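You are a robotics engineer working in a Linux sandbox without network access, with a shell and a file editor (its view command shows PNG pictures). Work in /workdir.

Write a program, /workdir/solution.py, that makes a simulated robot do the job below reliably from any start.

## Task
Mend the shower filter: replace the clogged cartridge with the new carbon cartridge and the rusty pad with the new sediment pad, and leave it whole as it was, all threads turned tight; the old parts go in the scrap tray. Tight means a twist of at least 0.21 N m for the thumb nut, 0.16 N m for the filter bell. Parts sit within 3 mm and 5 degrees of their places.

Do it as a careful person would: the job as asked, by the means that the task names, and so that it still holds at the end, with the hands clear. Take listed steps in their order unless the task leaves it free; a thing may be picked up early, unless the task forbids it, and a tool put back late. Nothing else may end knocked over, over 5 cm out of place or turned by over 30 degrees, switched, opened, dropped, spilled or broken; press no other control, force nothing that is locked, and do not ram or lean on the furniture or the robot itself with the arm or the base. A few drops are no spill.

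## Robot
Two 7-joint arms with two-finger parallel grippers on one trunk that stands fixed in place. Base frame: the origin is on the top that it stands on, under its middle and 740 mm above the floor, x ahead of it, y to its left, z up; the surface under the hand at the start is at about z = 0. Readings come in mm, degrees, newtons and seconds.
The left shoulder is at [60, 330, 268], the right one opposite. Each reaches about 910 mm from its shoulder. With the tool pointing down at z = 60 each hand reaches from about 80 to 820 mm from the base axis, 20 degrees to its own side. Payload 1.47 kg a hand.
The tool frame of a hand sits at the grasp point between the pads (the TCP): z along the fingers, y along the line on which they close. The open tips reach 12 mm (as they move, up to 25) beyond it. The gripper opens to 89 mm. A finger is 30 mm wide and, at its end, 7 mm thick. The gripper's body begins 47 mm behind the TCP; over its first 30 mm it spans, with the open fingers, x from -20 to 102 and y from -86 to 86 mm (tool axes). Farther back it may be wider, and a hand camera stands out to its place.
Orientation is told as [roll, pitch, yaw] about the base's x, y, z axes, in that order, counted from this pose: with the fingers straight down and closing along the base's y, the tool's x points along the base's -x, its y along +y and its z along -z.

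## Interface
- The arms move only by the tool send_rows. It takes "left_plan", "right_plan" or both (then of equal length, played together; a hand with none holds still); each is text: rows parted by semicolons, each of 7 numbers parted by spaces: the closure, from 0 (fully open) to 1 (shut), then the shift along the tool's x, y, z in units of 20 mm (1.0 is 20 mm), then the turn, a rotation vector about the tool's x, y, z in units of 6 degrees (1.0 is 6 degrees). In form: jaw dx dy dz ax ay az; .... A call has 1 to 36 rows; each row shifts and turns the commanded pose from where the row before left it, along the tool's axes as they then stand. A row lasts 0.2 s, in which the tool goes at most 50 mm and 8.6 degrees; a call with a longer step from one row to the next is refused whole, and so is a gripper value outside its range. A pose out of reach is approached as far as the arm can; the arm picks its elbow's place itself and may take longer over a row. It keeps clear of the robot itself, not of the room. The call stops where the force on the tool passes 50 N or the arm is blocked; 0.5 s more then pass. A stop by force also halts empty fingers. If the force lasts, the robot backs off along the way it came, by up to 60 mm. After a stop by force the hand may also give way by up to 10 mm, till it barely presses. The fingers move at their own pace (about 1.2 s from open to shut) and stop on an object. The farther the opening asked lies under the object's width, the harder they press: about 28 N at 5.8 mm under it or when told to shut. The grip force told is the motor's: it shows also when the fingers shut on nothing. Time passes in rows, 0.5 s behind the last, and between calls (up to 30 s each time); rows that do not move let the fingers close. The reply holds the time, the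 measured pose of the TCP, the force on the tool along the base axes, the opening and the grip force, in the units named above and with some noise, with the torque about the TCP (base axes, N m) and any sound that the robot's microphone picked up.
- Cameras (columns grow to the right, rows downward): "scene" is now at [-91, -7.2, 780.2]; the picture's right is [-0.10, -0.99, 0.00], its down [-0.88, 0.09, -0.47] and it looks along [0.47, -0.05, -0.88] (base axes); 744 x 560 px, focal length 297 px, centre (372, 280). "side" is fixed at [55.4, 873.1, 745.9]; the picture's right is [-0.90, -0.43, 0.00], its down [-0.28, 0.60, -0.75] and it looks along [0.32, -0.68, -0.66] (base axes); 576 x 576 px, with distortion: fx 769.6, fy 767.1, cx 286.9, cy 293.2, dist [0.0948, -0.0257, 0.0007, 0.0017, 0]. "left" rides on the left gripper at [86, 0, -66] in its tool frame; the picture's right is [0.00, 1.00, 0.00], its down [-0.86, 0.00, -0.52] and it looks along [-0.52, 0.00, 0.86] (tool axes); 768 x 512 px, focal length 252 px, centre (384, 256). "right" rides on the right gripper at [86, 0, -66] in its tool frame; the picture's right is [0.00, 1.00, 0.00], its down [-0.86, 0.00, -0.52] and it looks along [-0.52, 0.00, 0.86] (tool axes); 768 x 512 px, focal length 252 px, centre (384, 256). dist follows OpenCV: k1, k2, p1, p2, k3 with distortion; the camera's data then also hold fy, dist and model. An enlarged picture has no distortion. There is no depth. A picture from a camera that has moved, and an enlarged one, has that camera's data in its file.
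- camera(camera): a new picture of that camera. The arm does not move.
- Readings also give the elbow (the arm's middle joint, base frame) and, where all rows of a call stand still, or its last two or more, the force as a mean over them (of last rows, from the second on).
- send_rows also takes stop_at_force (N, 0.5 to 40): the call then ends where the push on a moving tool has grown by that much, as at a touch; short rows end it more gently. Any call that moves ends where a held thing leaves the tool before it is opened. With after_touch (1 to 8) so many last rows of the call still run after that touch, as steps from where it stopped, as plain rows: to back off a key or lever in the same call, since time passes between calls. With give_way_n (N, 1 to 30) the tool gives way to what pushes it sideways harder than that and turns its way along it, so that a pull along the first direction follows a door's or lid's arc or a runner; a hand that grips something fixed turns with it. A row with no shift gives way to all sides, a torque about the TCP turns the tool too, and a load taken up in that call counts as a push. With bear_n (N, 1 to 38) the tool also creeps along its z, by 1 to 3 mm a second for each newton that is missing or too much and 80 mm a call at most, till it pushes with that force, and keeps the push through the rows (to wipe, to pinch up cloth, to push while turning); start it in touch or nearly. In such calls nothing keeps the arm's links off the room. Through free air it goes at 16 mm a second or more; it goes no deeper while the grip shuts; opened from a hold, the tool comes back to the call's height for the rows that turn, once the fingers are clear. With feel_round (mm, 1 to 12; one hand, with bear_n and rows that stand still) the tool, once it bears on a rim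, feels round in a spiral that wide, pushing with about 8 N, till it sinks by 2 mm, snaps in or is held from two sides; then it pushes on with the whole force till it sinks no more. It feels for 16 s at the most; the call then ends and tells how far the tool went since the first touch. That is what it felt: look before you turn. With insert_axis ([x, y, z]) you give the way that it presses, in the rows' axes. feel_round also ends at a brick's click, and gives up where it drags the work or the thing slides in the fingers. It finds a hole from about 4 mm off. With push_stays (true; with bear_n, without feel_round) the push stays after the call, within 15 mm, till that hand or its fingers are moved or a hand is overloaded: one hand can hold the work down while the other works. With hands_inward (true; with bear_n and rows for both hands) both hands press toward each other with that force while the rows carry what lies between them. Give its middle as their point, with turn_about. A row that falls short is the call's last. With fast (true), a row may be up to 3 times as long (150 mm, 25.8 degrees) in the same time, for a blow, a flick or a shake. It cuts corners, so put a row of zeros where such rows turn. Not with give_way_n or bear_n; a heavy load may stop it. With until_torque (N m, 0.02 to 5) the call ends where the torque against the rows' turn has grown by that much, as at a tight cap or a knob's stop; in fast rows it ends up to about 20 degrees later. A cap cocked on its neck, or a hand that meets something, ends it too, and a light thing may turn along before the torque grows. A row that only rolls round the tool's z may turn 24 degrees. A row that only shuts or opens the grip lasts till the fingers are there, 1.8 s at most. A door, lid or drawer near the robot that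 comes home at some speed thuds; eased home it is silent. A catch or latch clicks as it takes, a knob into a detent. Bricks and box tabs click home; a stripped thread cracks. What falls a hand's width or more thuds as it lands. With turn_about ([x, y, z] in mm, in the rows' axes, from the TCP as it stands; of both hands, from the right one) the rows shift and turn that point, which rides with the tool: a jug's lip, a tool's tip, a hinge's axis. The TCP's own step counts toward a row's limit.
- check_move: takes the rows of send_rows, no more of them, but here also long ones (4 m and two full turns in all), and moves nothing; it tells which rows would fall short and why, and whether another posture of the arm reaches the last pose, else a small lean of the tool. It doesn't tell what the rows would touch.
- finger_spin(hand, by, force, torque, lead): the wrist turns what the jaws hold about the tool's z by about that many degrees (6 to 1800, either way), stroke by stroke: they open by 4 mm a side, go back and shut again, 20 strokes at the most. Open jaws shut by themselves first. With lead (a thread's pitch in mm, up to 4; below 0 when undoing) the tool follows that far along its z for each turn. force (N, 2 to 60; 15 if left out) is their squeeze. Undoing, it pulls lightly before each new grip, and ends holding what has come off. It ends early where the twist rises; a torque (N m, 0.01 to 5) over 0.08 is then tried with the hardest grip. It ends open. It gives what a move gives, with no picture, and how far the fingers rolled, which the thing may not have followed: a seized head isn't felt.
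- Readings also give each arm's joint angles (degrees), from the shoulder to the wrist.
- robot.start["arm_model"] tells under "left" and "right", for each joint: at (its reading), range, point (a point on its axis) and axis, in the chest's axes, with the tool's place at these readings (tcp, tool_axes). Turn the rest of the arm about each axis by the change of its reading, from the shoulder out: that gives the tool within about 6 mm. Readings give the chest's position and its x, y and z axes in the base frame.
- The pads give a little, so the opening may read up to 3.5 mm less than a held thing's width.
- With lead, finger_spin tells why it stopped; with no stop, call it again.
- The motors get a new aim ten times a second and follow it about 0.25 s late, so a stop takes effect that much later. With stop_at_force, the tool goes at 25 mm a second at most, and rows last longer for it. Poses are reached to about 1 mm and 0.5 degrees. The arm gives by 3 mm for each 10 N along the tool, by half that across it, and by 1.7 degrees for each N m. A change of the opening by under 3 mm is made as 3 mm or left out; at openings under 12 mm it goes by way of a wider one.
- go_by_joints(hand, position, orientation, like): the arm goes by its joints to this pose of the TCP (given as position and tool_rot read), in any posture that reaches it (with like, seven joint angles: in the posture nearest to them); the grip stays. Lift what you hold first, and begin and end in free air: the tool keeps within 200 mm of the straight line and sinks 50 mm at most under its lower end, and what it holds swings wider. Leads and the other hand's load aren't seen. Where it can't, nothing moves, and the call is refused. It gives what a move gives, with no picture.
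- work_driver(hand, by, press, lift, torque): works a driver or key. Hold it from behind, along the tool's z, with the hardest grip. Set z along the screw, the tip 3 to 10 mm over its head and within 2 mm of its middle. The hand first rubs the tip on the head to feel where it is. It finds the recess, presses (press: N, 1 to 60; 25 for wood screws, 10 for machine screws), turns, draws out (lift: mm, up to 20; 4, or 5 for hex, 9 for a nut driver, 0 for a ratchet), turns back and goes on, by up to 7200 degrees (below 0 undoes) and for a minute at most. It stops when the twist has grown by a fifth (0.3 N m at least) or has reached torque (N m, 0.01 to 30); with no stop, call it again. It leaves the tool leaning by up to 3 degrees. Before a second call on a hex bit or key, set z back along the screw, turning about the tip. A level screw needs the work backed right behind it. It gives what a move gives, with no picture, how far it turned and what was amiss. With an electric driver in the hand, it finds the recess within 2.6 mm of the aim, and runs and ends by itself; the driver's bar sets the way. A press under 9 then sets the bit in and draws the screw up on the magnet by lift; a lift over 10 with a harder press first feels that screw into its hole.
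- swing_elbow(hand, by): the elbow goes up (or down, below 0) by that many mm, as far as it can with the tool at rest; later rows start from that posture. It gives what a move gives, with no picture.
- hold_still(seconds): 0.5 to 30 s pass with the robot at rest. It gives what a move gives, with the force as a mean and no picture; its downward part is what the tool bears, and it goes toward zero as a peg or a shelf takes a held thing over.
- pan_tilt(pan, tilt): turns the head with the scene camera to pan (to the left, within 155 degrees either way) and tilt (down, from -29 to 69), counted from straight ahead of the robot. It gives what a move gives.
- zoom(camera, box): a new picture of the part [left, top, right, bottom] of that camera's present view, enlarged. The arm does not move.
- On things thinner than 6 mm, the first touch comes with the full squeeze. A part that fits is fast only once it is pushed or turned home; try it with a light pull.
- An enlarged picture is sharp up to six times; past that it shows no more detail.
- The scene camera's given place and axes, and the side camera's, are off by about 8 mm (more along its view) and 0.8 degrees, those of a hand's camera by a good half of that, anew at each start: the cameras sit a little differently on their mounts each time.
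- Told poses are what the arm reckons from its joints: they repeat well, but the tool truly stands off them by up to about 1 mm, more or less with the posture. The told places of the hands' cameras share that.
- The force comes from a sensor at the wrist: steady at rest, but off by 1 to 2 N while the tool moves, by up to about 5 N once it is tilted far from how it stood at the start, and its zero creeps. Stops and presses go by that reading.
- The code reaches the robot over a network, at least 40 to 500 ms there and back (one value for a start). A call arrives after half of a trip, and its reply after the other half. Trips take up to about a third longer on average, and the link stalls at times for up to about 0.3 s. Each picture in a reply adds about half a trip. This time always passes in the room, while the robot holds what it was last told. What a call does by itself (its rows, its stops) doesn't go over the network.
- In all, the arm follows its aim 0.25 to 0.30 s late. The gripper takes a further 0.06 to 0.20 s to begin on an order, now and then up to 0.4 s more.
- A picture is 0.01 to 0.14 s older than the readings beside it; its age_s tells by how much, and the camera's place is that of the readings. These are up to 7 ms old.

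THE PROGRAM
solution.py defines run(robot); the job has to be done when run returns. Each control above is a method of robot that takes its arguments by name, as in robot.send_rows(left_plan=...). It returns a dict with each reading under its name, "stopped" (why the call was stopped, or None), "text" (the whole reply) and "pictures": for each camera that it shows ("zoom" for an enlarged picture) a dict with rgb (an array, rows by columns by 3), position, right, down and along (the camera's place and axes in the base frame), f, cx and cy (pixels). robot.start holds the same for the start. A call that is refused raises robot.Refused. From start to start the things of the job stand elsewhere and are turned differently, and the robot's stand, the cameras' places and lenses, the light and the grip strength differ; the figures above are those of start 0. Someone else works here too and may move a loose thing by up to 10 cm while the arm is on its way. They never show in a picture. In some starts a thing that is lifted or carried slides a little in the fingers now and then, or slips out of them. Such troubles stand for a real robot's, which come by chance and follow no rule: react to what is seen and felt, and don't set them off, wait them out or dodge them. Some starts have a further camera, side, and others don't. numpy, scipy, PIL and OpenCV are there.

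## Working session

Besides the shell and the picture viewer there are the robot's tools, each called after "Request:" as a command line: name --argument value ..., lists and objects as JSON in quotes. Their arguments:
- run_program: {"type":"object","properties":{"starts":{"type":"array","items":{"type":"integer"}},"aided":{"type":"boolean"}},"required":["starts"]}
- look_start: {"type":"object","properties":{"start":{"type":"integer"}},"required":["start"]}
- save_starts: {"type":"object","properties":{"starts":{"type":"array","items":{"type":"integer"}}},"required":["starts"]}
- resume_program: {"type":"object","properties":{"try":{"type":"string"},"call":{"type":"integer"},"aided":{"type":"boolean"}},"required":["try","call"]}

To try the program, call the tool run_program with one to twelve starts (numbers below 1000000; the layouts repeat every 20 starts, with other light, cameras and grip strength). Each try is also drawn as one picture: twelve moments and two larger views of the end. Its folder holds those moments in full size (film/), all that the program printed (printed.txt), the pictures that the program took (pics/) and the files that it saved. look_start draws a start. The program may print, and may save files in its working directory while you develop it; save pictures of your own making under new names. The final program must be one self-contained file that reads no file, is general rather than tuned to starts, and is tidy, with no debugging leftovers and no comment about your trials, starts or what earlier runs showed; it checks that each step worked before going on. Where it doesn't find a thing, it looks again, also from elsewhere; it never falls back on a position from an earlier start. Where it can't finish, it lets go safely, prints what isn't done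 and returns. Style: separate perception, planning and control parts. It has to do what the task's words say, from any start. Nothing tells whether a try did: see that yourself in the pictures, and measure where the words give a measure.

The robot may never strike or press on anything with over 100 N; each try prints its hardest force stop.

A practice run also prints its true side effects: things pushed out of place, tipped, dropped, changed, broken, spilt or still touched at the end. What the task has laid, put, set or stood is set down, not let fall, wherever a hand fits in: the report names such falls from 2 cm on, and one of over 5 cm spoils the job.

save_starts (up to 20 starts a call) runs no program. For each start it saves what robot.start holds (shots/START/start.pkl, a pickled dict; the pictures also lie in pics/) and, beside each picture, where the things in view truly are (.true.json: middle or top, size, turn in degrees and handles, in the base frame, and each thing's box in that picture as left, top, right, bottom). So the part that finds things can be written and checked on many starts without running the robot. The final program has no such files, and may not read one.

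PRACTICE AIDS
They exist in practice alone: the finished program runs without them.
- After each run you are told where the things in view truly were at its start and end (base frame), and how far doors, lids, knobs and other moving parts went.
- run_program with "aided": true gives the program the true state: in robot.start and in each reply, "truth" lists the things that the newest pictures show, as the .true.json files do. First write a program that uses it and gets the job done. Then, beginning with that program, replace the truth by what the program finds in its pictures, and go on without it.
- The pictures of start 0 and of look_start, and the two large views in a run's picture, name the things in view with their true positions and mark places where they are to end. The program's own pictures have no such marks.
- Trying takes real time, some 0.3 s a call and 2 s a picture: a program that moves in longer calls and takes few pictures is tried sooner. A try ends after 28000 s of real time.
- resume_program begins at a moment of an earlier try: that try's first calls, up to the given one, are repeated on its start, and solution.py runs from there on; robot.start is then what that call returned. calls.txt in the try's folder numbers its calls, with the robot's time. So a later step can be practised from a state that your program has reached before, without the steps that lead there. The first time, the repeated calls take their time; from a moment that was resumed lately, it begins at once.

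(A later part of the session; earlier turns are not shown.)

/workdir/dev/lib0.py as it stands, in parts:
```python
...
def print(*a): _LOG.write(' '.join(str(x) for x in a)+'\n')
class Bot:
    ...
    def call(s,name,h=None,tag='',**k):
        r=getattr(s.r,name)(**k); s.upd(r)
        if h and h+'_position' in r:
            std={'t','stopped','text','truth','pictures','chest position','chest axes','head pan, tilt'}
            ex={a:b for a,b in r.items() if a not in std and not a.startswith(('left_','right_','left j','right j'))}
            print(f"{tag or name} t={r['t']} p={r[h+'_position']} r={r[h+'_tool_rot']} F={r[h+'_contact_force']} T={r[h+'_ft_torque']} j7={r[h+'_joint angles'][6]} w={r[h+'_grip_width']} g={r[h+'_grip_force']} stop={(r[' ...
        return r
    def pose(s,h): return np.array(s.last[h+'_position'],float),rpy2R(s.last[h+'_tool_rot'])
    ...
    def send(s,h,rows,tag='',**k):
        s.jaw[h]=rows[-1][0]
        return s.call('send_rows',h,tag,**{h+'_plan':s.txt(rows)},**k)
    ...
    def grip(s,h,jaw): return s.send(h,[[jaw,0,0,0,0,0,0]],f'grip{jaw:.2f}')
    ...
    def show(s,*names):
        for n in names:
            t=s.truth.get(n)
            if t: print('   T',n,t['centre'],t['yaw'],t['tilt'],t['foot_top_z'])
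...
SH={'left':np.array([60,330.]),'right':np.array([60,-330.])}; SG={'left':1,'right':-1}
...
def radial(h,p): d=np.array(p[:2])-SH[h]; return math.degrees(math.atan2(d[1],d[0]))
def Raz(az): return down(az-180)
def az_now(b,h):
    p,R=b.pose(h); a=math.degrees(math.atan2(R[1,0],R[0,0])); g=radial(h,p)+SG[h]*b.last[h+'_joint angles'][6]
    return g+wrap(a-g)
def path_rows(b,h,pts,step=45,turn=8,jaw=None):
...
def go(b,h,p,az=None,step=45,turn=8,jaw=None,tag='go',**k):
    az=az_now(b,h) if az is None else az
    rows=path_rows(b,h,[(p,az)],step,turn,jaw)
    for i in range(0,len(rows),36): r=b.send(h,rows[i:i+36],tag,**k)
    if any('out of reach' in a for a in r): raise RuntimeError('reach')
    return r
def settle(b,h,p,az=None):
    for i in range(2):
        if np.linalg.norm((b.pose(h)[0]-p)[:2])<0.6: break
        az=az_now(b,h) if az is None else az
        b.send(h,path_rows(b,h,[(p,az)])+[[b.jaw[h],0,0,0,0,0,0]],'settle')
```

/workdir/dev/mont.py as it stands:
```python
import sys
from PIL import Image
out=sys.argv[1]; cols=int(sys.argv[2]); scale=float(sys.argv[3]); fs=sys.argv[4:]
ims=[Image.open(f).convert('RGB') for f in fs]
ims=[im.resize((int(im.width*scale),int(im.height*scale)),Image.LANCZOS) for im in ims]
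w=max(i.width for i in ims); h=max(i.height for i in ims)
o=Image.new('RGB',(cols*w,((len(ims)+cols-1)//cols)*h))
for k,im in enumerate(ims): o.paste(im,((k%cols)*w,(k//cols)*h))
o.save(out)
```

Request:
resume_program --try "008_start0" --call 307 --aided true

```text
start 0: the program ran to its end; ended at 548 s after 85 calls; force stops 0; side effects: none; picture: runs/009_start0/film.png
truly, at the start (base frame, mm): filter head middle [205.0, 23.0, 64.0], turned -45.0 degrees; new carbon cartridge middle [231.0, 246.0, 27.0], turned -54.0 degrees; mineral ring middle [205.0, 23.0, 96.0], turned -45.0 degrees; new sediment pad middle [322.0, 256.0, 14.0], turned 78.0 degrees; thumb nut middle [205.0, 23.0, 123.0], turned -45.0 degrees; filter bell middle [205.0, 23.0, 102.0], turned -45.0 degrees; clogged cartridge middle [205.0, 23.0, 67.0], turned -45.0 degrees; rusty pad middle [205.0, 23.0, 110.0], turned -45.0 degrees; scrap top [285.0, -145.0, 4.0], turned -90.0 degrees; scrap tray middle [285.0, -145.0, 15.0], turned -90.0 degrees; yellow t-shirt middle [470.0, -46.0, 28.0], its own corners (two of the hem, then the upper outer ends) [[407.0, -28.0, 2.0], [436.0, -115.0, 2.0], [466.0, -142.0, 1.0], [426.0, 36.0, 1.0]], the middle of its top edge [570.0, -67.0, 2.0], 20% lying open; spares board middle [294.0, 211.0, 4.0], turned -77.0 degrees; folded blue t-shirt middle [467.0, -375.0, 31.0], turned -89.0 degrees; folded blue t-shirt middle [477.0, -370.0, 10.0], turned -91.0 degrees; shower filter leaflet middle [509.0, 392.0, 133.0], turned -93.0 degrees
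truly, at the end (base frame, mm): filter head middle [202.0, 21.0, 64.0], turned -42.0 degrees; new carbon cartridge middle [202.0, 20.0, 67.0], turned -26.0 degrees; mineral ring middle [202.0, 21.0, 96.0], turned -51.0 degrees; new sediment pad middle [202.0, 21.0, 110.0], turned -117.0 degrees; thumb nut middle [202.0, 21.0, 123.0], turned -101.0 degrees; filter bell middle [202.0, 21.0, 102.0], turned -15.0 degrees; clogged cartridge middle [284.0, -181.0, 25.0], turned -41.0 degrees; rusty pad middle [285.0, -110.0, 10.0], turned -43.0 degrees; scrap top [285.0, -144.0, 4.0], turned -90.0 degrees; scrap tray middle [285.0, -144.0, 15.0], turned -90.0 degrees; spares board middle [294.0, 211.0, 4.0], turned -77.0 degrees; yellow t-shirt middle [470.0, -46.0, 28.0], its own corners (two of the hem, then the upper outer ends) [[407.0, -28.0, 2.0], [436.0, -115.0, 2.0], [466.0, -142.0, 1.0], [426.0, 36.0, 1.0]], the middle of its top edge [570.0, -67.0, 2.0], 20% lying open
```

```bash
cd /workdir; cut -c1-170 runs/009_start0/log.txt | grep -v '^settle\|^back\|^grip0\|^right\|^chest\|^head' | awk '!/^go/ || /stop=l/ || /stop=[a-z]/ || /{/' ; tail -1 runs/009_start0/calls.txt
```

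```text
grip1.00 t=394.2 p=[202.7,20.6,147.7] r=[-0.1,0.0,28.1] F=[1.2,1.2,0.0] T=[-0.17,0.0,0.0] j7=-143.3 w=29.9 g=28.0 stop= 
screw t=403.3 p=[201.9,20.4,147.0] r=[-0.1,0.0,115.9] F=[-0.1,-2.1,0.1] T=[-0.11,-0.01,0.02] j7=119.3 w=29.9 g=27.9 stop= 
   T thumb nut [202.0, 20.0, 126.0] 27.0 0 [119.0, 133.0]
   T filter head [202.0, 19.0, 64.0] -42.0 0 [0.0, 128.0]
grip1.00 t=409.7 p=[202.0,20.3,146.8] r=[-0.2,0.1,28.0] F=[1.1,-0.8,0.6] T=[-0.22,-0.01,-0.01] j7=-143.1 w=29.9 g=27.4 stop= 
screw t=420.0 p=[201.9,20.2,145.9] r=[0.0,-0.1,116.2] F=[0.0,1.2,0.0] T=[0.04,-0.25,0.01] j7=119.1 w=29.9 g=28.4 stop= 
   T thumb nut [202.0, 19.0, 125.0] 115.0 0 [118.0, 132.0]
   T filter head [202.0, 19.0, 64.0] -42.0 0 [0.0, 128.0]
grip1.00 t=427.2 p=[202.4,20.6,145.9] r=[0.0,-0.1,27.6] F=[-0.3,-2.5,1.5] T=[-0.1,-0.03,0.01] j7=-142.8 w=29.9 g=27.7 stop= 
screw t=435.6 p=[201.8,20.8,144.7] r=[0.0,-0.1,115.5] F=[-2.5,0.9,0.0] T=[-0.06,0.01,0.03] j7=120.2 w=29.9 g=28.1 stop= 
   T thumb nut [202.0, 20.0, 124.0] -157.0 0 [117.0, 131.0]
   T filter head [202.0, 20.0, 64.0] -42.0 0 [0.0, 128.0]
grip1.00 t=442.4 p=[202.0,20.3,144.7] r=[-0.2,0.0,28.2] F=[0.4,2.5,0.5] T=[-0.21,-0.03,0.02] j7=-143.1 w=29.6 g=28.1 stop= 
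screw t=453.0 p=[202.1,20.6,143.7] r=[0.1,0.0,116.2] F=[0.8,0.0,-4.2] T=[-0.07,0.03,-0.01] j7=119.7 w=29.6 g=28.1 stop= 
   T thumb nut [202.0, 20.0, 123.0] -69.0 0 [116.0, 130.0]
   T filter head [202.0, 20.0, 64.0] -42.0 0 [0.0, 128.0]
grip1.00 t=461.2 p=[202.7,20.9,146.9] r=[-0.1,-0.2,28.2] F=[1.4,1.6,0.2] T=[-0.08,0.01,0.01] j7=-143.1 w=29.6 g=28.0 stop= 
screw t=462.4 p=[202.7,20.7,146.9] r=[0.0,-0.4,17.9] F=[0.8,0.9,0.3] T=[-0.07,-0.01,-0.06] j7=-132.9 w=29.6 g=28.0 stop=stopped in row 3 (right hand): the torque grew by 
   T thumb nut [202.0, 20.0, 123.0] -79.0 0 [116.0, 130.0]
   T filter head [202.0, 20.0, 64.0] -42.0 0 [0.0, 128.0]
step t=463.8 p=[203.3,20.9,146.0] r=[-0.2,-0.4,14.9] F=[-2.7,-7.5,17.9] T=[-0.29,0.07,-0.15] j7=-129.8 w=28.4 g=28.6 stop= 
step t=465.0 p=[203.7,21.0,145.6] r=[-0.1,-0.4,12.3] F=[-1.2,-8.8,18.3] T=[-0.34,0.17,0.16] j7=-127.4 w=27.5 g=28.1 stop= 
step t=466.2 p=[204.0,21.1,145.3] r=[-0.1,-0.4,10.0] F=[-0.9,-9.3,18.3] T=[-0.18,0.13,0.44] j7=-125.1 w=28.1 g=27.7 stop= 
   T thumb nut [202.0, 20.0, 123.0] -101.0 0 [116.0, 130.0]
   T filter head [202.0, 20.0, 64.0] -42.0 0 [0.0, 128.0]
   T thumb nut [202.0, 20.0, 123.0] -101.0 0 [116.0, 130.0]
   T filter head [202.0, 20.0, 64.0] -42.0 0 [0.0, 128.0]
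rce: [0.3, -0.1, -0.1]
left_ft_torque: [0.01, 0.04, -0.01]
left_grip_width: 88.7
left_grip_force: 0.1
left_joint angles: [14.7, -45.4, -35.0, 112.1, -25.1, 105.9, -88.6]
left_elbow: [-105.0, 403.9, 504.0]
   T thumb nut [202.0, 20.0, 123.0] -101.0 0 [116.0, 130.0]
   T filter head [202.0, 20.0, 64.0] -42.0 0 [0.0, 128.0]
grip1.00 t=473.9 p=[130.8,137.6,140.7] r=[-0.1,0.1,-22.0] F=[0.1,1.0,0.5] T=[-0.11,-0.03,0.0] j7=-73.2 w=34.0 g=28.0 stop= 
   T filter bell [202.0, 20.0, 214.0] -14.0 0 [149.0, 280.0]
   T filter bell [201.0, 19.0, 120.0] -14.0 0 [54.0, 186.0]
   T filter head [202.0, 20.0, 64.0] -42.0 0 [0.0, 128.0]
go t=485.5 p=[202.7,20.6,184.4] r=[-0.2,0.1,27.8] F=[2.2,2.4,-2.0] T=[-0.08,-0.09,0.0] j7=-143.7 w=34.0 g=27.5 stop=l changed by as much as was asked; the commanded pose 
   T filter bell [202.0, 19.0, 109.0] -13.0 0 [43.0, 175.0]
   T filter head [202.0, 20.0, 64.0] -42.0 0 [0.0, 128.0]
screw t=489.5 p=[201.8,21.6,182.2] r=[-0.3,-0.3,111.7] F=[-2.7,2.5,0.6] T=[0.19,-0.03,0.03] j7=118.0 w=34.0 g=27.6 stop= 
   T filter bell [202.0, 20.0, 107.0] 71.0 0 [41.0, 173.0]
   T filter head [202.0, 20.0, 64.0] -42.0 0 [0.0, 128.0]
grip1.00 t=496.2 p=[202.0,20.7,182.3] r=[0.0,0.0,28.2] F=[-0.9,2.2,-0.1] T=[-0.02,0.01,0.02] j7=-143.7 w=34.0 g=27.7 stop= 
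screw t=503.6 p=[202.5,20.6,180.4] r=[-0.2,-0.1,116.0] F=[-2.4,-0.6,6.2] T=[0.12,-0.04,0.04] j7=114.6 w=34.0 g=28.1 stop= 
   T filter bell [202.0, 20.0, 105.0] 158.0 0 [40.0, 171.0]
   T filter head [202.0, 20.0, 64.0] -42.0 0 [0.0, 128.0]
grip1.00 t=510.7 p=[202.2,20.4,179.4] r=[-0.1,0.4,27.8] F=[-0.9,1.7,0.1] T=[-0.02,-0.02,0.02] j7=-143.6 w=33.7 g=27.9 stop= 
screw t=518.1 p=[202.5,20.6,177.5] r=[-0.2,0.0,115.5] F=[-1.6,-0.2,6.1] T=[0.05,-0.3,0.03] j7=116.1 w=33.7 g=27.6 stop= 
   T filter bell [202.0, 20.0, 103.0] -114.0 0 [38.0, 169.0]
   T filter head [202.0, 20.0, 64.0] -42.0 0 [0.0, 128.0]
grip1.00 t=525.6 p=[202.7,21.1,176.8] r=[-0.2,0.7,27.8] F=[-0.2,1.6,0.1] T=[-0.07,0.05,-0.01] j7=-143.6 w=33.7 g=27.9 stop= 
screw t=535.8 p=[202.4,20.9,174.9] r=[-0.2,-0.1,147.2] F=[-1.0,-0.8,0.6] T=[-0.03,-0.05,-0.13] j7=87.5 w=33.7 g=27.6 stop=stopped in row 31 (right hand): the torque grew 
   T filter bell [202.0, 20.0, 102.0] 5.0 0 [36.0, 167.0]
   T filter head [202.0, 20.0, 64.0] -42.0 0 [0.0, 128.0]
step t=537.2 p=[203.5,22.6,175.2] r=[0.5,-0.2,144.9] F=[-4.1,-8.4,20.8] T=[-0.43,0.3,0.14] j7=90.1 w=33.7 g=28.2 stop= 
step t=538.4 p=[203.2,22.3,175.0] r=[0.3,-0.2,142.2] F=[-3.6,-7.5,17.9] T=[-0.29,0.17,0.18] j7=92.5 w=33.7 g=27.7 stop= 
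step t=539.6 p=[203.2,22.3,175.0] r=[0.3,-0.1,139.3] F=[-3.0,-7.6,17.3] T=[-0.18,0.14,0.22] j7=95.2 w=33.7 g=27.6 stop= 
   T filter bell [203.0, 21.0, 102.0] -3.0 0 [36.0, 168.0]
   T filter head [203.0, 21.0, 64.0] -42.0 0 [0.0, 129.0]
step t=541.0 p=[203.2,22.4,175.0] r=[0.3,-0.1,136.1] F=[-2.8,-7.3,17.8] T=[-0.25,0.13,0.25] j7=98.2 w=33.7 g=28.2 stop= 
step t=542.2 p=[203.1,22.5,174.9] r=[0.3,-0.1,133.3] F=[-2.9,-7.2,17.9] T=[-0.28,0.12,0.29] j7=100.8 w=33.7 g=28.1 stop= 
step t=543.4 p=[203.2,22.7,174.9] r=[0.3,-0.1,130.0] F=[-2.7,-7.5,17.6] T=[-0.24,0.13,0.28] j7=103.9 w=33.7 g=27.5 stop= 
   T filter bell [203.0, 21.0, 102.0] -12.0 0 [36.0, 168.0]
   T filter head [203.0, 21.0, 64.0] -42.0 0 [0.0, 129.0]
step t=544.8 p=[203.2,22.8,174.9] r=[0.3,0.0,127.4] F=[-2.8,-7.7,18.0] T=[-0.23,0.1,0.47] j7=106.4 w=33.7 g=28.1 stop= 
   T filter bell [203.0, 21.0, 102.0] -15.0 0 [36.0, 168.0]
   T filter head [203.0, 21.0, 64.0] -42.0 0 [0.0, 129.0]
   T filter bell [202.0, 21.0, 102.0] -15.0 0 [36.0, 167.0]
   T filter head [202.0, 21.0, 64.0] -42.0 0 [0.0, 128.0]
392 548.2 s camera
```

```bash
cd /workdir; df -h . | tail -1
python3 - <<'E'
import pickle,numpy as np
from PIL import Image
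def hit(p,u,v,z):
    d=p['along']+p['right']*(u-p['cx'])/p['f']+p['down']*(v-p['cy'])/p['f']; return (p['position']+d*(z-p['position'][2])/d[2]).round()
p=pickle.load(open('shots/0/start.pkl','rb'))['pictures']['scene']
print('wall-floor',hit(p,98,255,-740),hit(p,10,440,-740),'table corners',hit(p,135,445,0),hit(p,548,400,0),hit(p,515,200,0))
print('shelf foot',hit(p,118,232,-740))
E
cat > dev/e7.py <<'E'
import json
def run(robot):
    b=Bot(robot); meta=[]
    def note(tag,h):
        meta.append(dict(tag=tag,hand=h,p=b.last[h+'_position'],r=b.last[h+'_tool_rot'],w=b.last[h+'_grip_width'],truth=dict(b.truth))); json.dump(meta,open('meta.json','w'))
    def cam(tag,h): v=b.cam(h); note(tag,h); return v
    def zoom(tag,h,box): v=b.zoom(h,box); note(tag,h); return v
    def still(h): b.send(h,[[b.jaw[h],0,0,0,0,0,0]],'still')
    def polar(h,p,rel,jaw=None):
        p0=b.pose(h)[0]; r0=az_now(b,h)-radial(h,p0); pts=[]
        a0,a1=radial(h,p0),radial(h,p); d0,d1=np.linalg.norm(p0[:2]-SH[h]),np.linalg.norm(np.array(p[:2])-SH[h])
        n=max(1,math.ceil(np.linalg.norm(np.array(p)-p0)/60))
        for i in range(1,n+1):
            t=i/n; q=p0+(np.array(p)-p0)*t; d=np.linalg.norm(q[:2]-SH[h]); m=min(d0,d1,280)
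            if d<m: q[:2]=SH[h]+(q[:2]-SH[h])*m/d
            pts.append((q,radial(h,q)+r0+(rel-r0)*t))
        rows=path_rows(b,h,pts,jaw=jaw); rows+=[[rows[-1][0],0,0,0,0,0,0]]
        for i in range(0,len(rows),36): r=b.send(h,rows[i:i+36],'polar')
        if any('out of reach' in a for a in r) or r['stopped']: raise RuntimeError('reach')
    def park(h):
        p=b.pose(h)[0]; go(b,h,[p[0],p[1],420]); polar(h,[200,SG[h]*630,450],-SG[h]*90)
    def near(tag,h,X,half):
        p,R=b.pose(h); o=p+R@[86,0,-66]; d=R.T@(np.array(X)-o); a=np.array([-0.5167,0,0.8561]); dn=np.array([-0.8561,0,-0.5167])
        u,v=384+252*d[1]/(d@a),256+252*(d@dn)/(d@a); s=252*half/(d@a)
        zoom(tag,h,[max(0,u-1.5*s),max(0,v-s),min(768,u+1.5*s),min(512,v+s)])
    park('left'); h='right'; p=b.pose(h)[0]; go(b,h,[p[0],p[1],420]); polar(h,[220,0,400],180-radial(h,[220,0]))
    cam('over',h); zoom('overR',h,[40,20,460,300]); zoom('overL',h,[320,20,740,300])
    b.cam('scene'); note('scene',h)
    x,y,_=b.truth['filter head']['centre']
    def calib(h):
        for rel,z,off in ((90,310,0),(90,215,0),(0,215,0),(-90,215,0),(-90,235,70)):
            rel*=-SG[h]; q=np.array([x,y,z],float)+Raz(radial(h,[x,y])+rel)@[0,off,0]
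            if np.linalg.norm(q[:2]-SH[h])<np.linalg.norm([x,y]-SH[h]): q=2*np.array([x,y,z])-q
            polar(h,q,rel); near('cal',h,[x,y,120],70)
    def spares(h):
        for n in ('new carbon cartridge','new sediment pad'):
            c=b.truth[n]['centre']; d=np.linalg.norm(c[:2]-SH[h])
            if not 240<d<740: continue
            rel=-90 if (h=='right' and c[0]<260) else (90 if h=='right' else -110)
            try:
                p=b.pose(h)[0]; go(b,h,[p[0],p[1],240]); polar(h,[c[0],c[1],240],rel,jaw=0.15); cam('mid',h)
                go(b,h,[c[0],c[1],c[2]+95]); still(h); near(n,h,c,50); go(b,h,[c[0],c[1],240])
            except RuntimeError: print('no reach',n)
    if np.linalg.norm([x,y]-SH[h])<300 :
        spares(h); park(h); h='left'; polar(h,[x,y,400],-90); calib(h)
    else:
        calib(h); spares(h)
    p=b.pose(h)[0]; go(b,h,[p[0],p[1],240]); polar(h,[x,y,240],SG[h]*-30,jaw=0.4)
    b.cam(h); note('mid',h); x,y,_=b.truth['filter head']['centre']
    go(b,h,[x,y,176],step=20); settle(b,h,np.array([x,y,176.])); b.grip(h,1)
    def T(): b.zoom('scene',[300,200,400,300]); b.cam('scene'); note('z',h); note('scene',h); b.show('filter bell','filter head')
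    opts=dict(bear_n=8,give_way_n=2) if x%2 else dict(bear_n=8)
    print('OPTS',opts)
    b.send(h,[[1,0,0,0,0,0,0]]*3,'press',**opts)
    for i in range(8): b.send(h,[[1,0,0,0,0,0,-2/6]]*2,'undo',**opts)
    b.cam('scene'); note('scene',h); b.show('filter bell','filter head')
    b.grip(h,0.45); go(b,h,[x,y,176])
    r=b.call('finger_spin',h,hand=h,by=120,lead=2.5,force=25,torque=0.28); b.jaw[h]=0.45; print(r['stopped'])
    b.cam('scene'); note('scene',h); b.show('filter bell','filter head')
    go(b,h,[x,y,176]); b.grip(h,1)
    for i in range(6): b.send(h,[[1,0,0,0,0,0,-2/6]]*2,'undo')
    b.cam('scene'); note('scene',h); b.show('filter bell','filter head')
    b.grip(h,0.4); go(b,h,[x,y,250])
E
cat dev/lib0.py dev/e7.py > solution.py
```

```text
/dev/vda        252G  1.6G   80G   2% /
wall-floor [1060. 1546. -740.] [  73. 1615. -740.] table corners [-47. 535.   0.] [ -52. -444.    0.] [ 586. -577.    0.]
shelf foot [1227. 1476. -740.]
```

Request:
run_program --starts '[7,13,9,12]' --aided true

```text
start 7: the program ran to its end; ended at 132 s after 62 calls; force stops 0; side effects: none; picture: runs/010_start7/film.png
truly, at the start (base frame, mm): filter head middle [107.0, -114.0, 64.0], turned -107.0 degrees; new carbon cartridge middle [136.0, 194.0, 26.0], turned 69.0 degrees; mineral ring middle [107.0, -114.0, 96.0], turned -107.0 degrees; new sediment pad middle [154.0, 110.0, 14.0], turned -123.0 degrees; filter bell middle [107.0, -114.0, 102.0], turned -107.0 degrees; clogged cartridge middle [107.0, -114.0, 67.0], turned -107.0 degrees; rusty pad middle [107.0, -114.0, 110.0], turned -107.0 degrees; scrap top [187.0, -307.0, 4.0], turned -95.0 degrees; iron heat dial middle [720.0, -225.0, 218.0], turned to 0.0 degrees (shut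 0.0, open 270.0); yellow t-shirt middle [370.0, -196.0, 28.0], its own corners (two of the hem, then the upper outer ends) [[307.0, -178.0, 2.0], [336.0, -265.0, 2.0], [366.0, -292.0, 1.0], [326.0, -114.0, 1.0]], the middle of its top edge [470.0, -217.0, 2.0], 20% lying open; iron middle [720.0, -240.0, 215.0], turned 90.0 degrees; folded blue t-shirt middle [367.0, -525.0, 31.0], turned -89.0 degrees; folded blue t-shirt middle [377.0, -521.0, 10.0], turned -91.0 degrees; scrap tray middle [187.0, -307.0, 15.0], turned -95.0 degrees; shower filter leaflet middle [393.0, 263.0, 133.0], turned -82.0 degrees; spares board middle [197.0, 140.0, 4.0], turned -91.0 degrees
truly, at the end (base frame, mm): filter head middle [107.0, -113.0, 64.0], turned -108.0 degrees; new carbon cartridge middle [136.0, 194.0, 26.0], turned 69.0 degrees; mineral ring middle [107.0, -113.0, 96.0], turned -108.0 degrees; new sediment pad middle [154.0, 110.0, 14.0], turned -123.0 degrees; filter bell middle [107.0, -113.0, 102.0], turned -82.0 degrees; clogged cartridge middle [107.0, -113.0, 67.0], turned -108.0 degrees; rusty pad middle [107.0, -113.0, 110.0], turned -108.0 degrees; scrap top [187.0, -307.0, 4.0], turned -95.0 degrees; scrap tray middle [187.0, -307.0, 15.0], turned -95.0 degrees; yellow t-shirt middle [370.0, -196.0, 28.0], its own corners (two of the hem, then the upper outer ends) [[307.0, -178.0, 2.0], [336.0, -265.0, 2.0], [366.0, -292.0, 1.0], [326.0, -114.0, 1.0]], the middle of its top edge [470.0, -217.0, 2.0], 20% lying open; spares board middle [197.0, 140.0, 4.0], turned -91.0 degrees
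truly, parts that move: iron heat dial turns from 0 (shut) to 270 (open) degrees: 0 at the start, 0 to 0 on the way, 0 at the end

start 13: the program crashed; ended at 37 s after 26 calls; force stops 0; side effects: none; picture: runs/010_start13/film.png
truly, at the start (base frame, mm): filter head middle [131.0, 68.0, 64.0], turned -86.0 degrees; new carbon cartridge middle [246.0, 341.0, 26.0], turned 136.0 degrees; mineral ring middle [131.0, 68.0, 96.0], turned -86.0 degrees; new sediment pad middle [140.0, 193.0, 13.0], turned -19.0 degrees; thumb nut middle [131.0, 68.0, 123.0], turned -86.0 degrees; filter bell middle [131.0, 68.0, 102.0], turned -86.0 degrees; clogged cartridge middle [131.0, 68.0, 67.0], turned -86.0 degrees; rusty pad middle [131.0, 68.0, 110.0], turned -86.0 degrees; scrap top [189.0, -124.0, 4.0], turned -105.0 degrees; shower filter leaflet middle [410.0, 349.0, 133.0], turned -89.0 degrees; iron heat dial middle [720.0, -75.0, 218.0], turned to 0.0 degrees (shut 0.0, open 270.0); iron middle [720.0, -90.0, 215.0], turned 90.0 degrees; yellow t-shirt middle [370.0, -46.0, 28.0], its own corners (two of the hem, then the upper outer ends) [[307.0, -28.0, 2.0], [336.0, -115.0, 2.0], [366.0, -142.0, 1.0], [326.0, 36.0, 1.0]], the middle of its top edge [470.0, -67.0, 2.0], 20% lying open; spares board middle [190.0, 245.0, 4.0], turned -90.0 degrees
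truly, at the end (base frame, mm): filter head middle [131.0, 68.0, 64.0], turned -86.0 degrees; new carbon cartridge middle [246.0, 341.0, 26.0], turned 136.0 degrees; mineral ring middle [131.0, 68.0, 96.0], turned -86.0 degrees; new sediment pad middle [140.0, 193.0, 13.0], turned -19.0 degrees; thumb nut middle [131.0, 68.0, 123.0], turned -86.0 degrees; filter bell middle [131.0, 68.0, 102.0], turned -86.0 degrees; clogged cartridge middle [131.0, 68.0, 67.0], turned -86.0 degrees; rusty pad middle [131.0, 68.0, 110.0], turned -86.0 degrees; scrap top [189.0, -124.0, 4.0], turned -105.0 degrees; spares board middle [190.0, 245.0, 4.0], turned -90.0 degrees; shower filter leaflet middle [410.0, 349.0, 133.0], turned -89.0 degrees; scrap tray middle [189.0, -124.0, 15.0], turned -105.0 degrees; yellow t-shirt middle [370.0, -46.0, 28.0], its own corners (two of the hem, then the upper outer ends) [[307.0, -28.0, 2.0], [336.0, -115.0, 2.0], [366.0, -142.0, 1.0], [326.0, 36.0, 1.0]], the middle of its top edge [470.0, -67.0, 2.0], 20% lying open
truly, parts that move: iron heat dial turns from 0 (shut) to 270 (open) degrees: 0 at the start, 0 to 0 on the way, 0 at the end
Traceback (most recent call last):
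  File "solution.py", line 125, in run
    p=b.pose(h)[0]; go(b,h,[p[0],p[1],240]); polar(h,[x,y,240],SG[h]*-30,jaw=0.4)
                                             ~~~~~^^^^^^^^^^^^^^^^^^^^^^^^^^^^^^^
  File "solution.py", line 96, in polar
    if any('out of reach' in a for a in r) or r['stopped']: raise RuntimeError('reach')
                                                            ^^^^^^^^^^^^^^^^^^^^^^^^^^^
RuntimeError: reach

start 9: the program ran to its end; ended at 85 s after 62 calls; force stops 0; side effects: none; picture: runs/010_start9/film.png
truly, at the start (base frame, mm): filter head middle [230.0, 128.0, 64.0], turned -101.0 degrees; new carbon cartridge middle [256.0, 328.0, 29.0], turned 29.0 degrees; mineral ring middle [230.0, 128.0, 96.0], turned -101.0 degrees; new sediment pad middle [334.0, 214.0, 13.0], turned 102.0 degrees; thumb nut middle [230.0, 128.0, 123.0], turned -101.0 degrees; filter bell middle [230.0, 128.0, 102.0], turned -101.0 degrees; clogged cartridge middle [230.0, 128.0, 67.0], turned -101.0 degrees; rusty pad middle [230.0, 128.0, 110.0], turned -101.0 degrees; scrap top [288.0, -79.0, 4.0], turned -102.0 degrees; shower filter leaflet middle [497.0, 330.0, 133.0], turned -88.0 degrees; yellow t-shirt middle [470.0, 4.0, 28.0], its own corners (two of the hem, then the upper outer ends) [[407.0, 22.0, 2.0], [436.0, -65.0, 2.0], [466.0, -92.0, 1.0], [426.0, 86.0, 1.0]], the middle of its top edge [570.0, -17.0, 2.0], 20% lying open; scrap tray middle [288.0, -79.0, 15.0], turned -102.0 degrees; iron heat dial middle [820.0, -25.0, 218.0], turned to 0.0 degrees (shut 0.0, open 270.0); spares board middle [290.0, 295.0, 4.0], turned -90.0 degrees; iron middle [820.0, -40.0, 215.0], turned 90.0 degrees; folded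 blue t-shirt middle [467.0, -325.0, 31.0], turned -89.0 degrees
truly, at the end (base frame, mm): filter head middle [230.0, 128.0, 64.0], turned -102.0 degrees; new carbon cartridge middle [256.0, 328.0, 29.0], turned 29.0 degrees; mineral ring middle [230.0, 128.0, 96.0], turned -102.0 degrees; new sediment pad middle [334.0, 214.0, 13.0], turned 102.0 degrees; thumb nut middle [230.0, 128.0, 123.0], turned -102.0 degrees; filter bell middle [230.0, 128.0, 102.0], turned -75.0 degrees; clogged cartridge middle [230.0, 128.0, 67.0], turned -102.0 degrees; rusty pad middle [230.0, 128.0, 110.0], turned -102.0 degrees; scrap top [288.0, -79.0, 4.0], turned -102.0 degrees; spares board middle [290.0, 295.0, 4.0], turned -90.0 degrees; scrap tray middle [288.0, -79.0, 15.0], turned -102.0 degrees; yellow t-shirt middle [470.0, 4.0, 28.0], its own corners (two of the hem, then the upper outer ends) [[407.0, 22.0, 2.0], [436.0, -65.0, 2.0], [466.0, -92.0, 1.0], [426.0, 86.0, 1.0]], the middle of its top edge [570.0, -17.0, 2.0], 20% lying open; shower filter leaflet middle [497.0, 330.0, 133.0], turned -88.0 degrees
truly, parts that move: iron heat dial turns from 0 (shut) to 270 (open) degrees: 0 at the start, 0 to 0 on the way, 0 at the end

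start 12: the program ran to its end; ended at 95 s after 57 calls; force stops 0; side effects: none; picture: runs/010_start12/film.png
truly, at the start (base frame, mm): filter head middle [161.0, -35.0, 64.0], turned -76.0 degrees; new carbon cartridge middle [167.0, 240.0, 27.0], turned 35.0 degrees; mineral ring middle [161.0, -35.0, 96.0], turned -76.0 degrees; new sediment pad middle [213.0, 104.0, 14.0], turned -130.0 degrees; thumb nut middle [161.0, -35.0, 123.0], turned -76.0 degrees; filter bell middle [161.0, -35.0, 102.0], turned -76.0 degrees; clogged cartridge middle [161.0, -35.0, 67.0], turned -76.0 degrees; rusty pad middle [161.0, -35.0, 110.0], turned -76.0 degrees; scrap top [184.0, -208.0, 4.0], turned -98.0 degrees; iron heat dial middle [720.0, -175.0, 218.0], turned to 0.0 degrees (shut 0.0, open 270.0); iron middle [720.0, -190.0, 215.0], turned 90.0 degrees; yellow t-shirt middle [370.0, -146.0, 28.0], its own corners (two of the hem, then the upper outer ends) [[307.0, -128.0, 2.0], [336.0, -215.0, 2.0], [366.0, -242.0, 1.0], [326.0, -64.0, 1.0]], the middle of its top edge [470.0, -167.0, 2.0], 20% lying open; ironing board middle [720.0, -500.0, -301.0], turned 90.0 degrees; creased napkin middle [718.0, -598.0, 140.0], its own corners [[874.0, -758.0, 140.0], [868.0, -455.0, 141.0], [581.0, -449.0, 141.0], [587.0, -752.0, 140.0]], 100% lying open; folded blue t-shirt middle [367.0, -475.0, 31.0], turned -89.0 degrees; folded blue t-shirt middle [377.0, -471.0, 10.0], turned -91.0 degrees
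truly, at the end (base frame, mm): filter head middle [161.0, -35.0, 64.0], turned -78.0 degrees; new carbon cartridge middle [167.0, 240.0, 27.0], turned 35.0 degrees; mineral ring middle [161.0, -35.0, 96.0], turned -78.0 degrees; new sediment pad middle [213.0, 104.0, 14.0], turned -130.0 degrees; thumb nut middle [161.0, -35.0, 123.0], turned -77.0 degrees; filter bell middle [161.0, -35.0, 102.0], turned -50.0 degrees; clogged cartridge middle [161.0, -35.0, 67.0], turned -78.0 degrees; rusty pad middle [161.0, -35.0, 110.0], turned -78.0 degrees; scrap top [184.0, -208.0, 4.0], turned -98.0 degrees; scrap tray middle [184.0, -208.0, 15.0], turned -98.0 degrees; spares board middle [190.0, 147.0, 4.0], turned -88.0 degrees; yellow t-shirt middle [370.0, -146.0, 28.0], its own corners (two of the hem, then the upper outer ends) [[307.0, -128.0, 2.0], [336.0, -215.0, 2.0], [366.0, -242.0, 1.0], [326.0, -64.0, 1.0]], the middle of its top edge [470.0, -167.0, 2.0], 20% lying open; shower filter leaflet middle [379.0, 298.0, 133.0], turned -95.0 degrees; panel board middle [335.0, -132.0, -155.0], turned -90.0 degrees
truly, parts that move: iron heat dial turns from 0 (shut) to 270 (open) degrees: 0 at the start, 0 to 0 on the way, 0 at the end
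```

```bash
cd /workdir; ls runs | tail -4; for d in $(ls -d runs/* | tail -4); do echo == $d; grep -h '^OPTS\|^press\|^undo\|^finger\|   T\|no reach\|reach\|^it \|^the ' $d/log.txt | sed -E 's/ t=[0-9.]+//; s/ p=\[[^]]*\]//; s/ j7=.* g=[0-9.]+//' | cut -c1-150; done
```

```text
010_start12
010_start13
010_start7
010_start9
== runs/010_start12
polar r=[0.4,-0.2,167.6] F=[-0.2,0.1,0.1] T=[0.0,-0.03,0.0] stop= {'right hand out of reach,approached as f': 'row 6 (row 6: the arm would meet the ot
no reach new carbon cartridge
OPTS {'bear_n': 8, 'give_way_n': 2}
press r=[-0.4,0.2,-79.0] F=[-1.3,-2.2,8.5] T=[-0.1,-0.01,-0.02] stop= 
undo r=[-0.4,0.2,-75.7] F=[-1.3,-1.9,8.3] T=[-0.09,0.02,-0.31] stop= 
undo r=[-0.3,0.2,-71.6] F=[-1.3,-1.6,8.4] T=[-0.13,0.03,-0.29] stop= 
undo r=[-0.3,0.2,-67.4] F=[-1.7,-1.4,8.3] T=[-0.14,0.04,-0.24] stop= 
undo r=[-0.3,0.3,-63.3] F=[-1.3,-1.8,8.1] T=[-0.11,0.02,-0.2] stop= 
undo r=[-0.3,0.3,-59.1] F=[-1.1,-1.8,8.2] T=[-0.11,0.01,-0.14] stop= 
undo r=[-0.3,0.3,-55.1] F=[-0.8,-1.4,8.1] T=[-0.16,0.04,-0.11] stop= 
undo r=[-0.3,0.2,-51.2] F=[1.5,-2.4,8.0] T=[-0.1,-0.01,-0.05] stop= 
undo r=[-0.3,0.2,-47.0] F=[-1.6,-2.4,8.1] T=[0.14,0.0,-0.05] stop= 
   T filter bell [161.0, -35.0, 102.0] -45.0 0 [36.0, 167.0]
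   T filter head [161.0, -35.0, 64.0] -76.0 0 [0.0, 128.0]
finger_spin r=[-0.3,0.1,-75.9] F=[0.0,0.1,0.1] T=[0.0,0.0,0.0] stop=the twist at the wrist rose to the torque asked for {'fingers rolled': '20.0','str
the twist at the wrist rose to the torque asked for
   T filter bell [161.0, -35.0, 102.0] -74.0 0 [36.0, 167.0]
   T filter head [161.0, -35.0, 64.0] -78.0 0 [0.0, 128.0]
undo r=[-0.1,0.0,-72.5] F=[-0.4,0.1,0.3] T=[0.0,-0.03,-0.29] stop= 
undo r=[-0.1,0.0,-68.3] F=[-0.2,0.1,0.2] T=[-0.01,-0.02,-0.24] stop= 
undo r=[-0.1,0.0,-64.4] F=[-0.1,0.1,0.2] T=[0.0,0.01,-0.19] stop= 
undo r=[-0.1,0.0,-60.0] F=[-0.2,-0.1,0.5] T=[0.03,-0.01,-0.14] stop= 
undo r=[-0.1,0.0,-55.9] F=[0.2,-0.2,0.2] T=[0.02,0.0,-0.09] stop= 
undo r=[-0.1,0.0,-51.9] F=[0.0,-0.2,0.2] T=[0.02,0.0,-0.05] stop= 
   T filter bell [161.0, -35.0, 102.0] -50.0 0 [36.0, 167.0]
   T filter head [161.0, -35.0, 64.0] -78.0 0 [0.0, 128.0]
== runs/010_start13
polar r=[-0.1,-0.2,164.8] F=[-0.4,0.0,0.4] T=[0.0,-0.06,0.0] stop= {'right hand out of reach,approached as f': 'row 8 (row 8: the arm is stretched; sh
no reach new carbon cartridge
go r=[0.0,0.1,171.3] F=[-0.2,0.1,-0.1] T=[-0.03,-0.04,0.0] stop= {'right hand out of reach,approached as f': 'row 1 (row 1: the arm would meet the oth
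no reach new sediment pad
polar r=[-0.2,-0.1,-157.6] F=[-0.1,0.1,0.2] T=[-0.02,-0.01,-0.01] stop= {'right hand out of reach,approached as f': 'row 5 (row 5: the arm would meet 
== runs/010_start7
polar r=[0.1,0.3,-138.4] F=[-0.2,0.5,0.3] T=[-0.07,-0.02,0.01] stop= {'right hand out of reach,approached as f': 'row 19 (row 19: the arm would meet t
no reach new carbon cartridge
OPTS {'bear_n': 8, 'give_way_n': 2}
press r=[-0.1,-0.4,66.1] F=[-1.1,2.5,8.3] T=[0.17,0.15,-0.02] stop= 
undo r=[-0.1,-0.3,69.3] F=[-1.1,0.2,7.4] T=[0.14,0.09,-0.32] stop= 
undo r=[-0.1,-0.2,73.5] F=[-1.1,0.1,7.2] T=[0.11,0.07,-0.3] stop= 
undo r=[-0.1,0.0,77.4] F=[-1.4,1.5,9.8] T=[0.15,0.07,-0.25] stop= 
undo r=[-0.2,0.0,81.6] F=[0.3,-0.8,7.0] T=[0.09,0.08,-0.2] stop= 
undo r=[-0.2,0.0,85.8] F=[0.2,1.3,9.4] T=[-0.07,0.2,-0.15] stop= 
undo r=[-0.2,0.0,89.9] F=[0.1,1.2,9.3] T=[-0.06,0.19,-0.11] stop= 
undo r=[-0.1,0.0,94.0] F=[-0.1,-0.7,6.2] T=[-0.07,-0.09,-0.06] stop= 
undo r=[-0.1,0.0,97.9] F=[-0.2,0.9,8.9] T=[-0.1,-0.04,-0.05] stop= 
   T filter bell [107.0, -114.0, 102.0] -75.0 0 [36.0, 167.0]
   T filter head [107.0, -114.0, 64.0] -107.0 0 [0.0, 128.0]
finger_spin r=[0.2,-0.2,66.8] F=[0.3,0.3,-0.1] T=[-0.04,0.03,-0.01] stop=the twist at the wrist rose to the torque asked for {'fingers rolled': '20.0'
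the twist at the wrist rose to the torque asked for
   T filter bell [107.0, -113.0, 102.0] -106.0 0 [36.0, 167.0]
   T filter head [107.0, -113.0, 64.0] -108.0 0 [0.0, 128.0]
undo r=[0.2,-0.2,70.3] F=[0.7,0.3,0.1] T=[-0.01,0.04,-0.29] stop= 
undo r=[0.2,-0.2,74.3] F=[0.7,0.4,0.2] T=[-0.01,0.04,-0.25] stop= 
undo r=[0.2,-0.2,78.5] F=[0.5,0.5,0.1] T=[-0.02,0.03,-0.21] stop= 
undo r=[0.2,-0.2,82.5] F=[0.3,0.3,0.2] T=[-0.01,0.01,-0.16] stop= 
undo r=[0.2,-0.2,86.5] F=[0.5,0.2,0.2] T=[-0.01,0.05,-0.1] stop= 
undo r=[0.2,-0.2,90.8] F=[0.3,0.1,0.1] T=[-0.01,0.03,-0.06] stop= 
   T filter bell [107.0, -113.0, 102.0] -82.0 0 [36.0, 167.0]
   T filter head [107.0, -113.0, 64.0] -108.0 0 [0.0, 128.0]
== runs/010_start9
OPTS {'bear_n': 8}
press r=[0.1,-0.2,-80.4] F=[1.0,-4.1,10.5] T=[-0.15,0.08,0.01] stop= 
undo r=[0.1,-0.2,-77.2] F=[1.1,-3.2,8.4] T=[-0.11,0.05,-0.29] stop= 
undo r=[0.1,-0.2,-73.0] F=[1.0,-3.0,8.4] T=[-0.13,0.05,-0.28] stop= 
undo r=[0.1,-0.2,-69.2] F=[1.2,-1.9,6.2] T=[-0.07,0.05,-0.23] stop= 
undo r=[0.1,-0.2,-64.9] F=[1.4,-3.0,8.4] T=[-0.14,0.09,-0.19] stop= 
undo r=[0.1,-0.2,-60.7] F=[1.7,-3.2,8.2] T=[-0.14,0.09,-0.14] stop= 
undo r=[0.1,-0.2,-56.8] F=[1.1,-3.2,8.5] T=[-0.15,0.04,-0.1] stop= 
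undo r=[0.1,-0.2,-52.8] F=[1.1,-3.5,8.5] T=[-0.1,0.07,-0.06] stop= 
undo r=[0.1,-0.2,-48.5] F=[1.6,-2.6,6.2] T=[-0.07,-0.19,-0.04] stop= 
   T filter bell [230.0, 128.0, 102.0] -69.0 0 [36.0, 167.0]
   T filter head [230.0, 128.0, 64.0] -101.0 0 [0.0, 128.0]
finger_spin r=[-0.2,0.1,-76.4] F=[-0.1,0.2,-0.1] T=[-0.04,-0.03,0.01] stop=the twist at the wrist rose to the torque asked for {'fingers rolled': '20.
the twist at the wrist rose to the torque asked for
   T filter bell [230.0, 128.0, 102.0] -99.0 0 [36.0, 167.0]
   T filter head [230.0, 128.0, 64.0] -102.0 0 [0.0, 128.0]
undo r=[-0.1,0.1,-73.0] F=[0.5,0.4,0.0] T=[0.0,0.05,-0.28] stop= 
undo r=[-0.1,0.1,-68.7] F=[0.3,0.1,0.1] T=[0.01,0.0,-0.23] stop= 
undo r=[-0.1,0.1,-64.7] F=[-0.1,0.2,0.2] T=[-0.02,0.01,-0.17] stop= 
undo r=[-0.1,0.1,-60.7] F=[-0.6,0.2,0.2] T=[0.0,-0.02,-0.13] stop= 
undo r=[0.0,0.1,-56.5] F=[0.1,0.1,0.2] T=[-0.02,-0.01,-0.09] stop= 
undo r=[0.0,0.1,-52.5] F=[0.4,0.0,0.0] T=[-0.01,-0.01,-0.05] stop= 
   T filter bell [230.0, 128.0, 102.0] -75.0 0 [36.0, 167.0]
   T filter head [230.0, 128.0, 64.0] -102.0 0 [0.0, 128.0]
```

```bash
cd /workdir
for s in 7 9 12 13; do ls runs/010_start$s/pics | grep png | grep -v 000_ | tr '\n' ' '; echo; done; python3 dev/mont.py v/a.png 2 1 $(for s in 7 9 12 13; do ls runs/010_start$s/pics/*right.png | sed -n 2p; done)
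```

```text
008_right.png 009_zoom.png 010_zoom.png 012_scene.png 018_right.png 022_zoom.png 031_zoom.png 033_zoom.png 036_zoom.png 038_zoom.png 041_zoom.png 045_left.png 061_scene.png 066_scene.png 076_scene.png 
006_right.png 007_zoom.png 008_zoom.png 009_scene.png 011_zoom.png 013_zoom.png 016_zoom.png 018_zoom.png 020_zoom.png 024_right.png 028_zoom.png 033_right.png 036_zoom.png 041_right.png 055_scene.png 060_scene.png 070_scene.png 
007_right.png 008_zoom.png 009_zoom.png 010_scene.png 012_zoom.png 014_zoom.png 017_zoom.png 019_zoom.png 022_zoom.png 028_right.png 031_zoom.png 036_right.png 051_scene.png 056_scene.png 066_scene.png 
006_right.png 007_zoom.png 008_zoom.png 009_scene.png 011_zoom.png 013_zoom.png 016_zoom.png 018_zoom.png 021_zoom.png 027_right.png 
```

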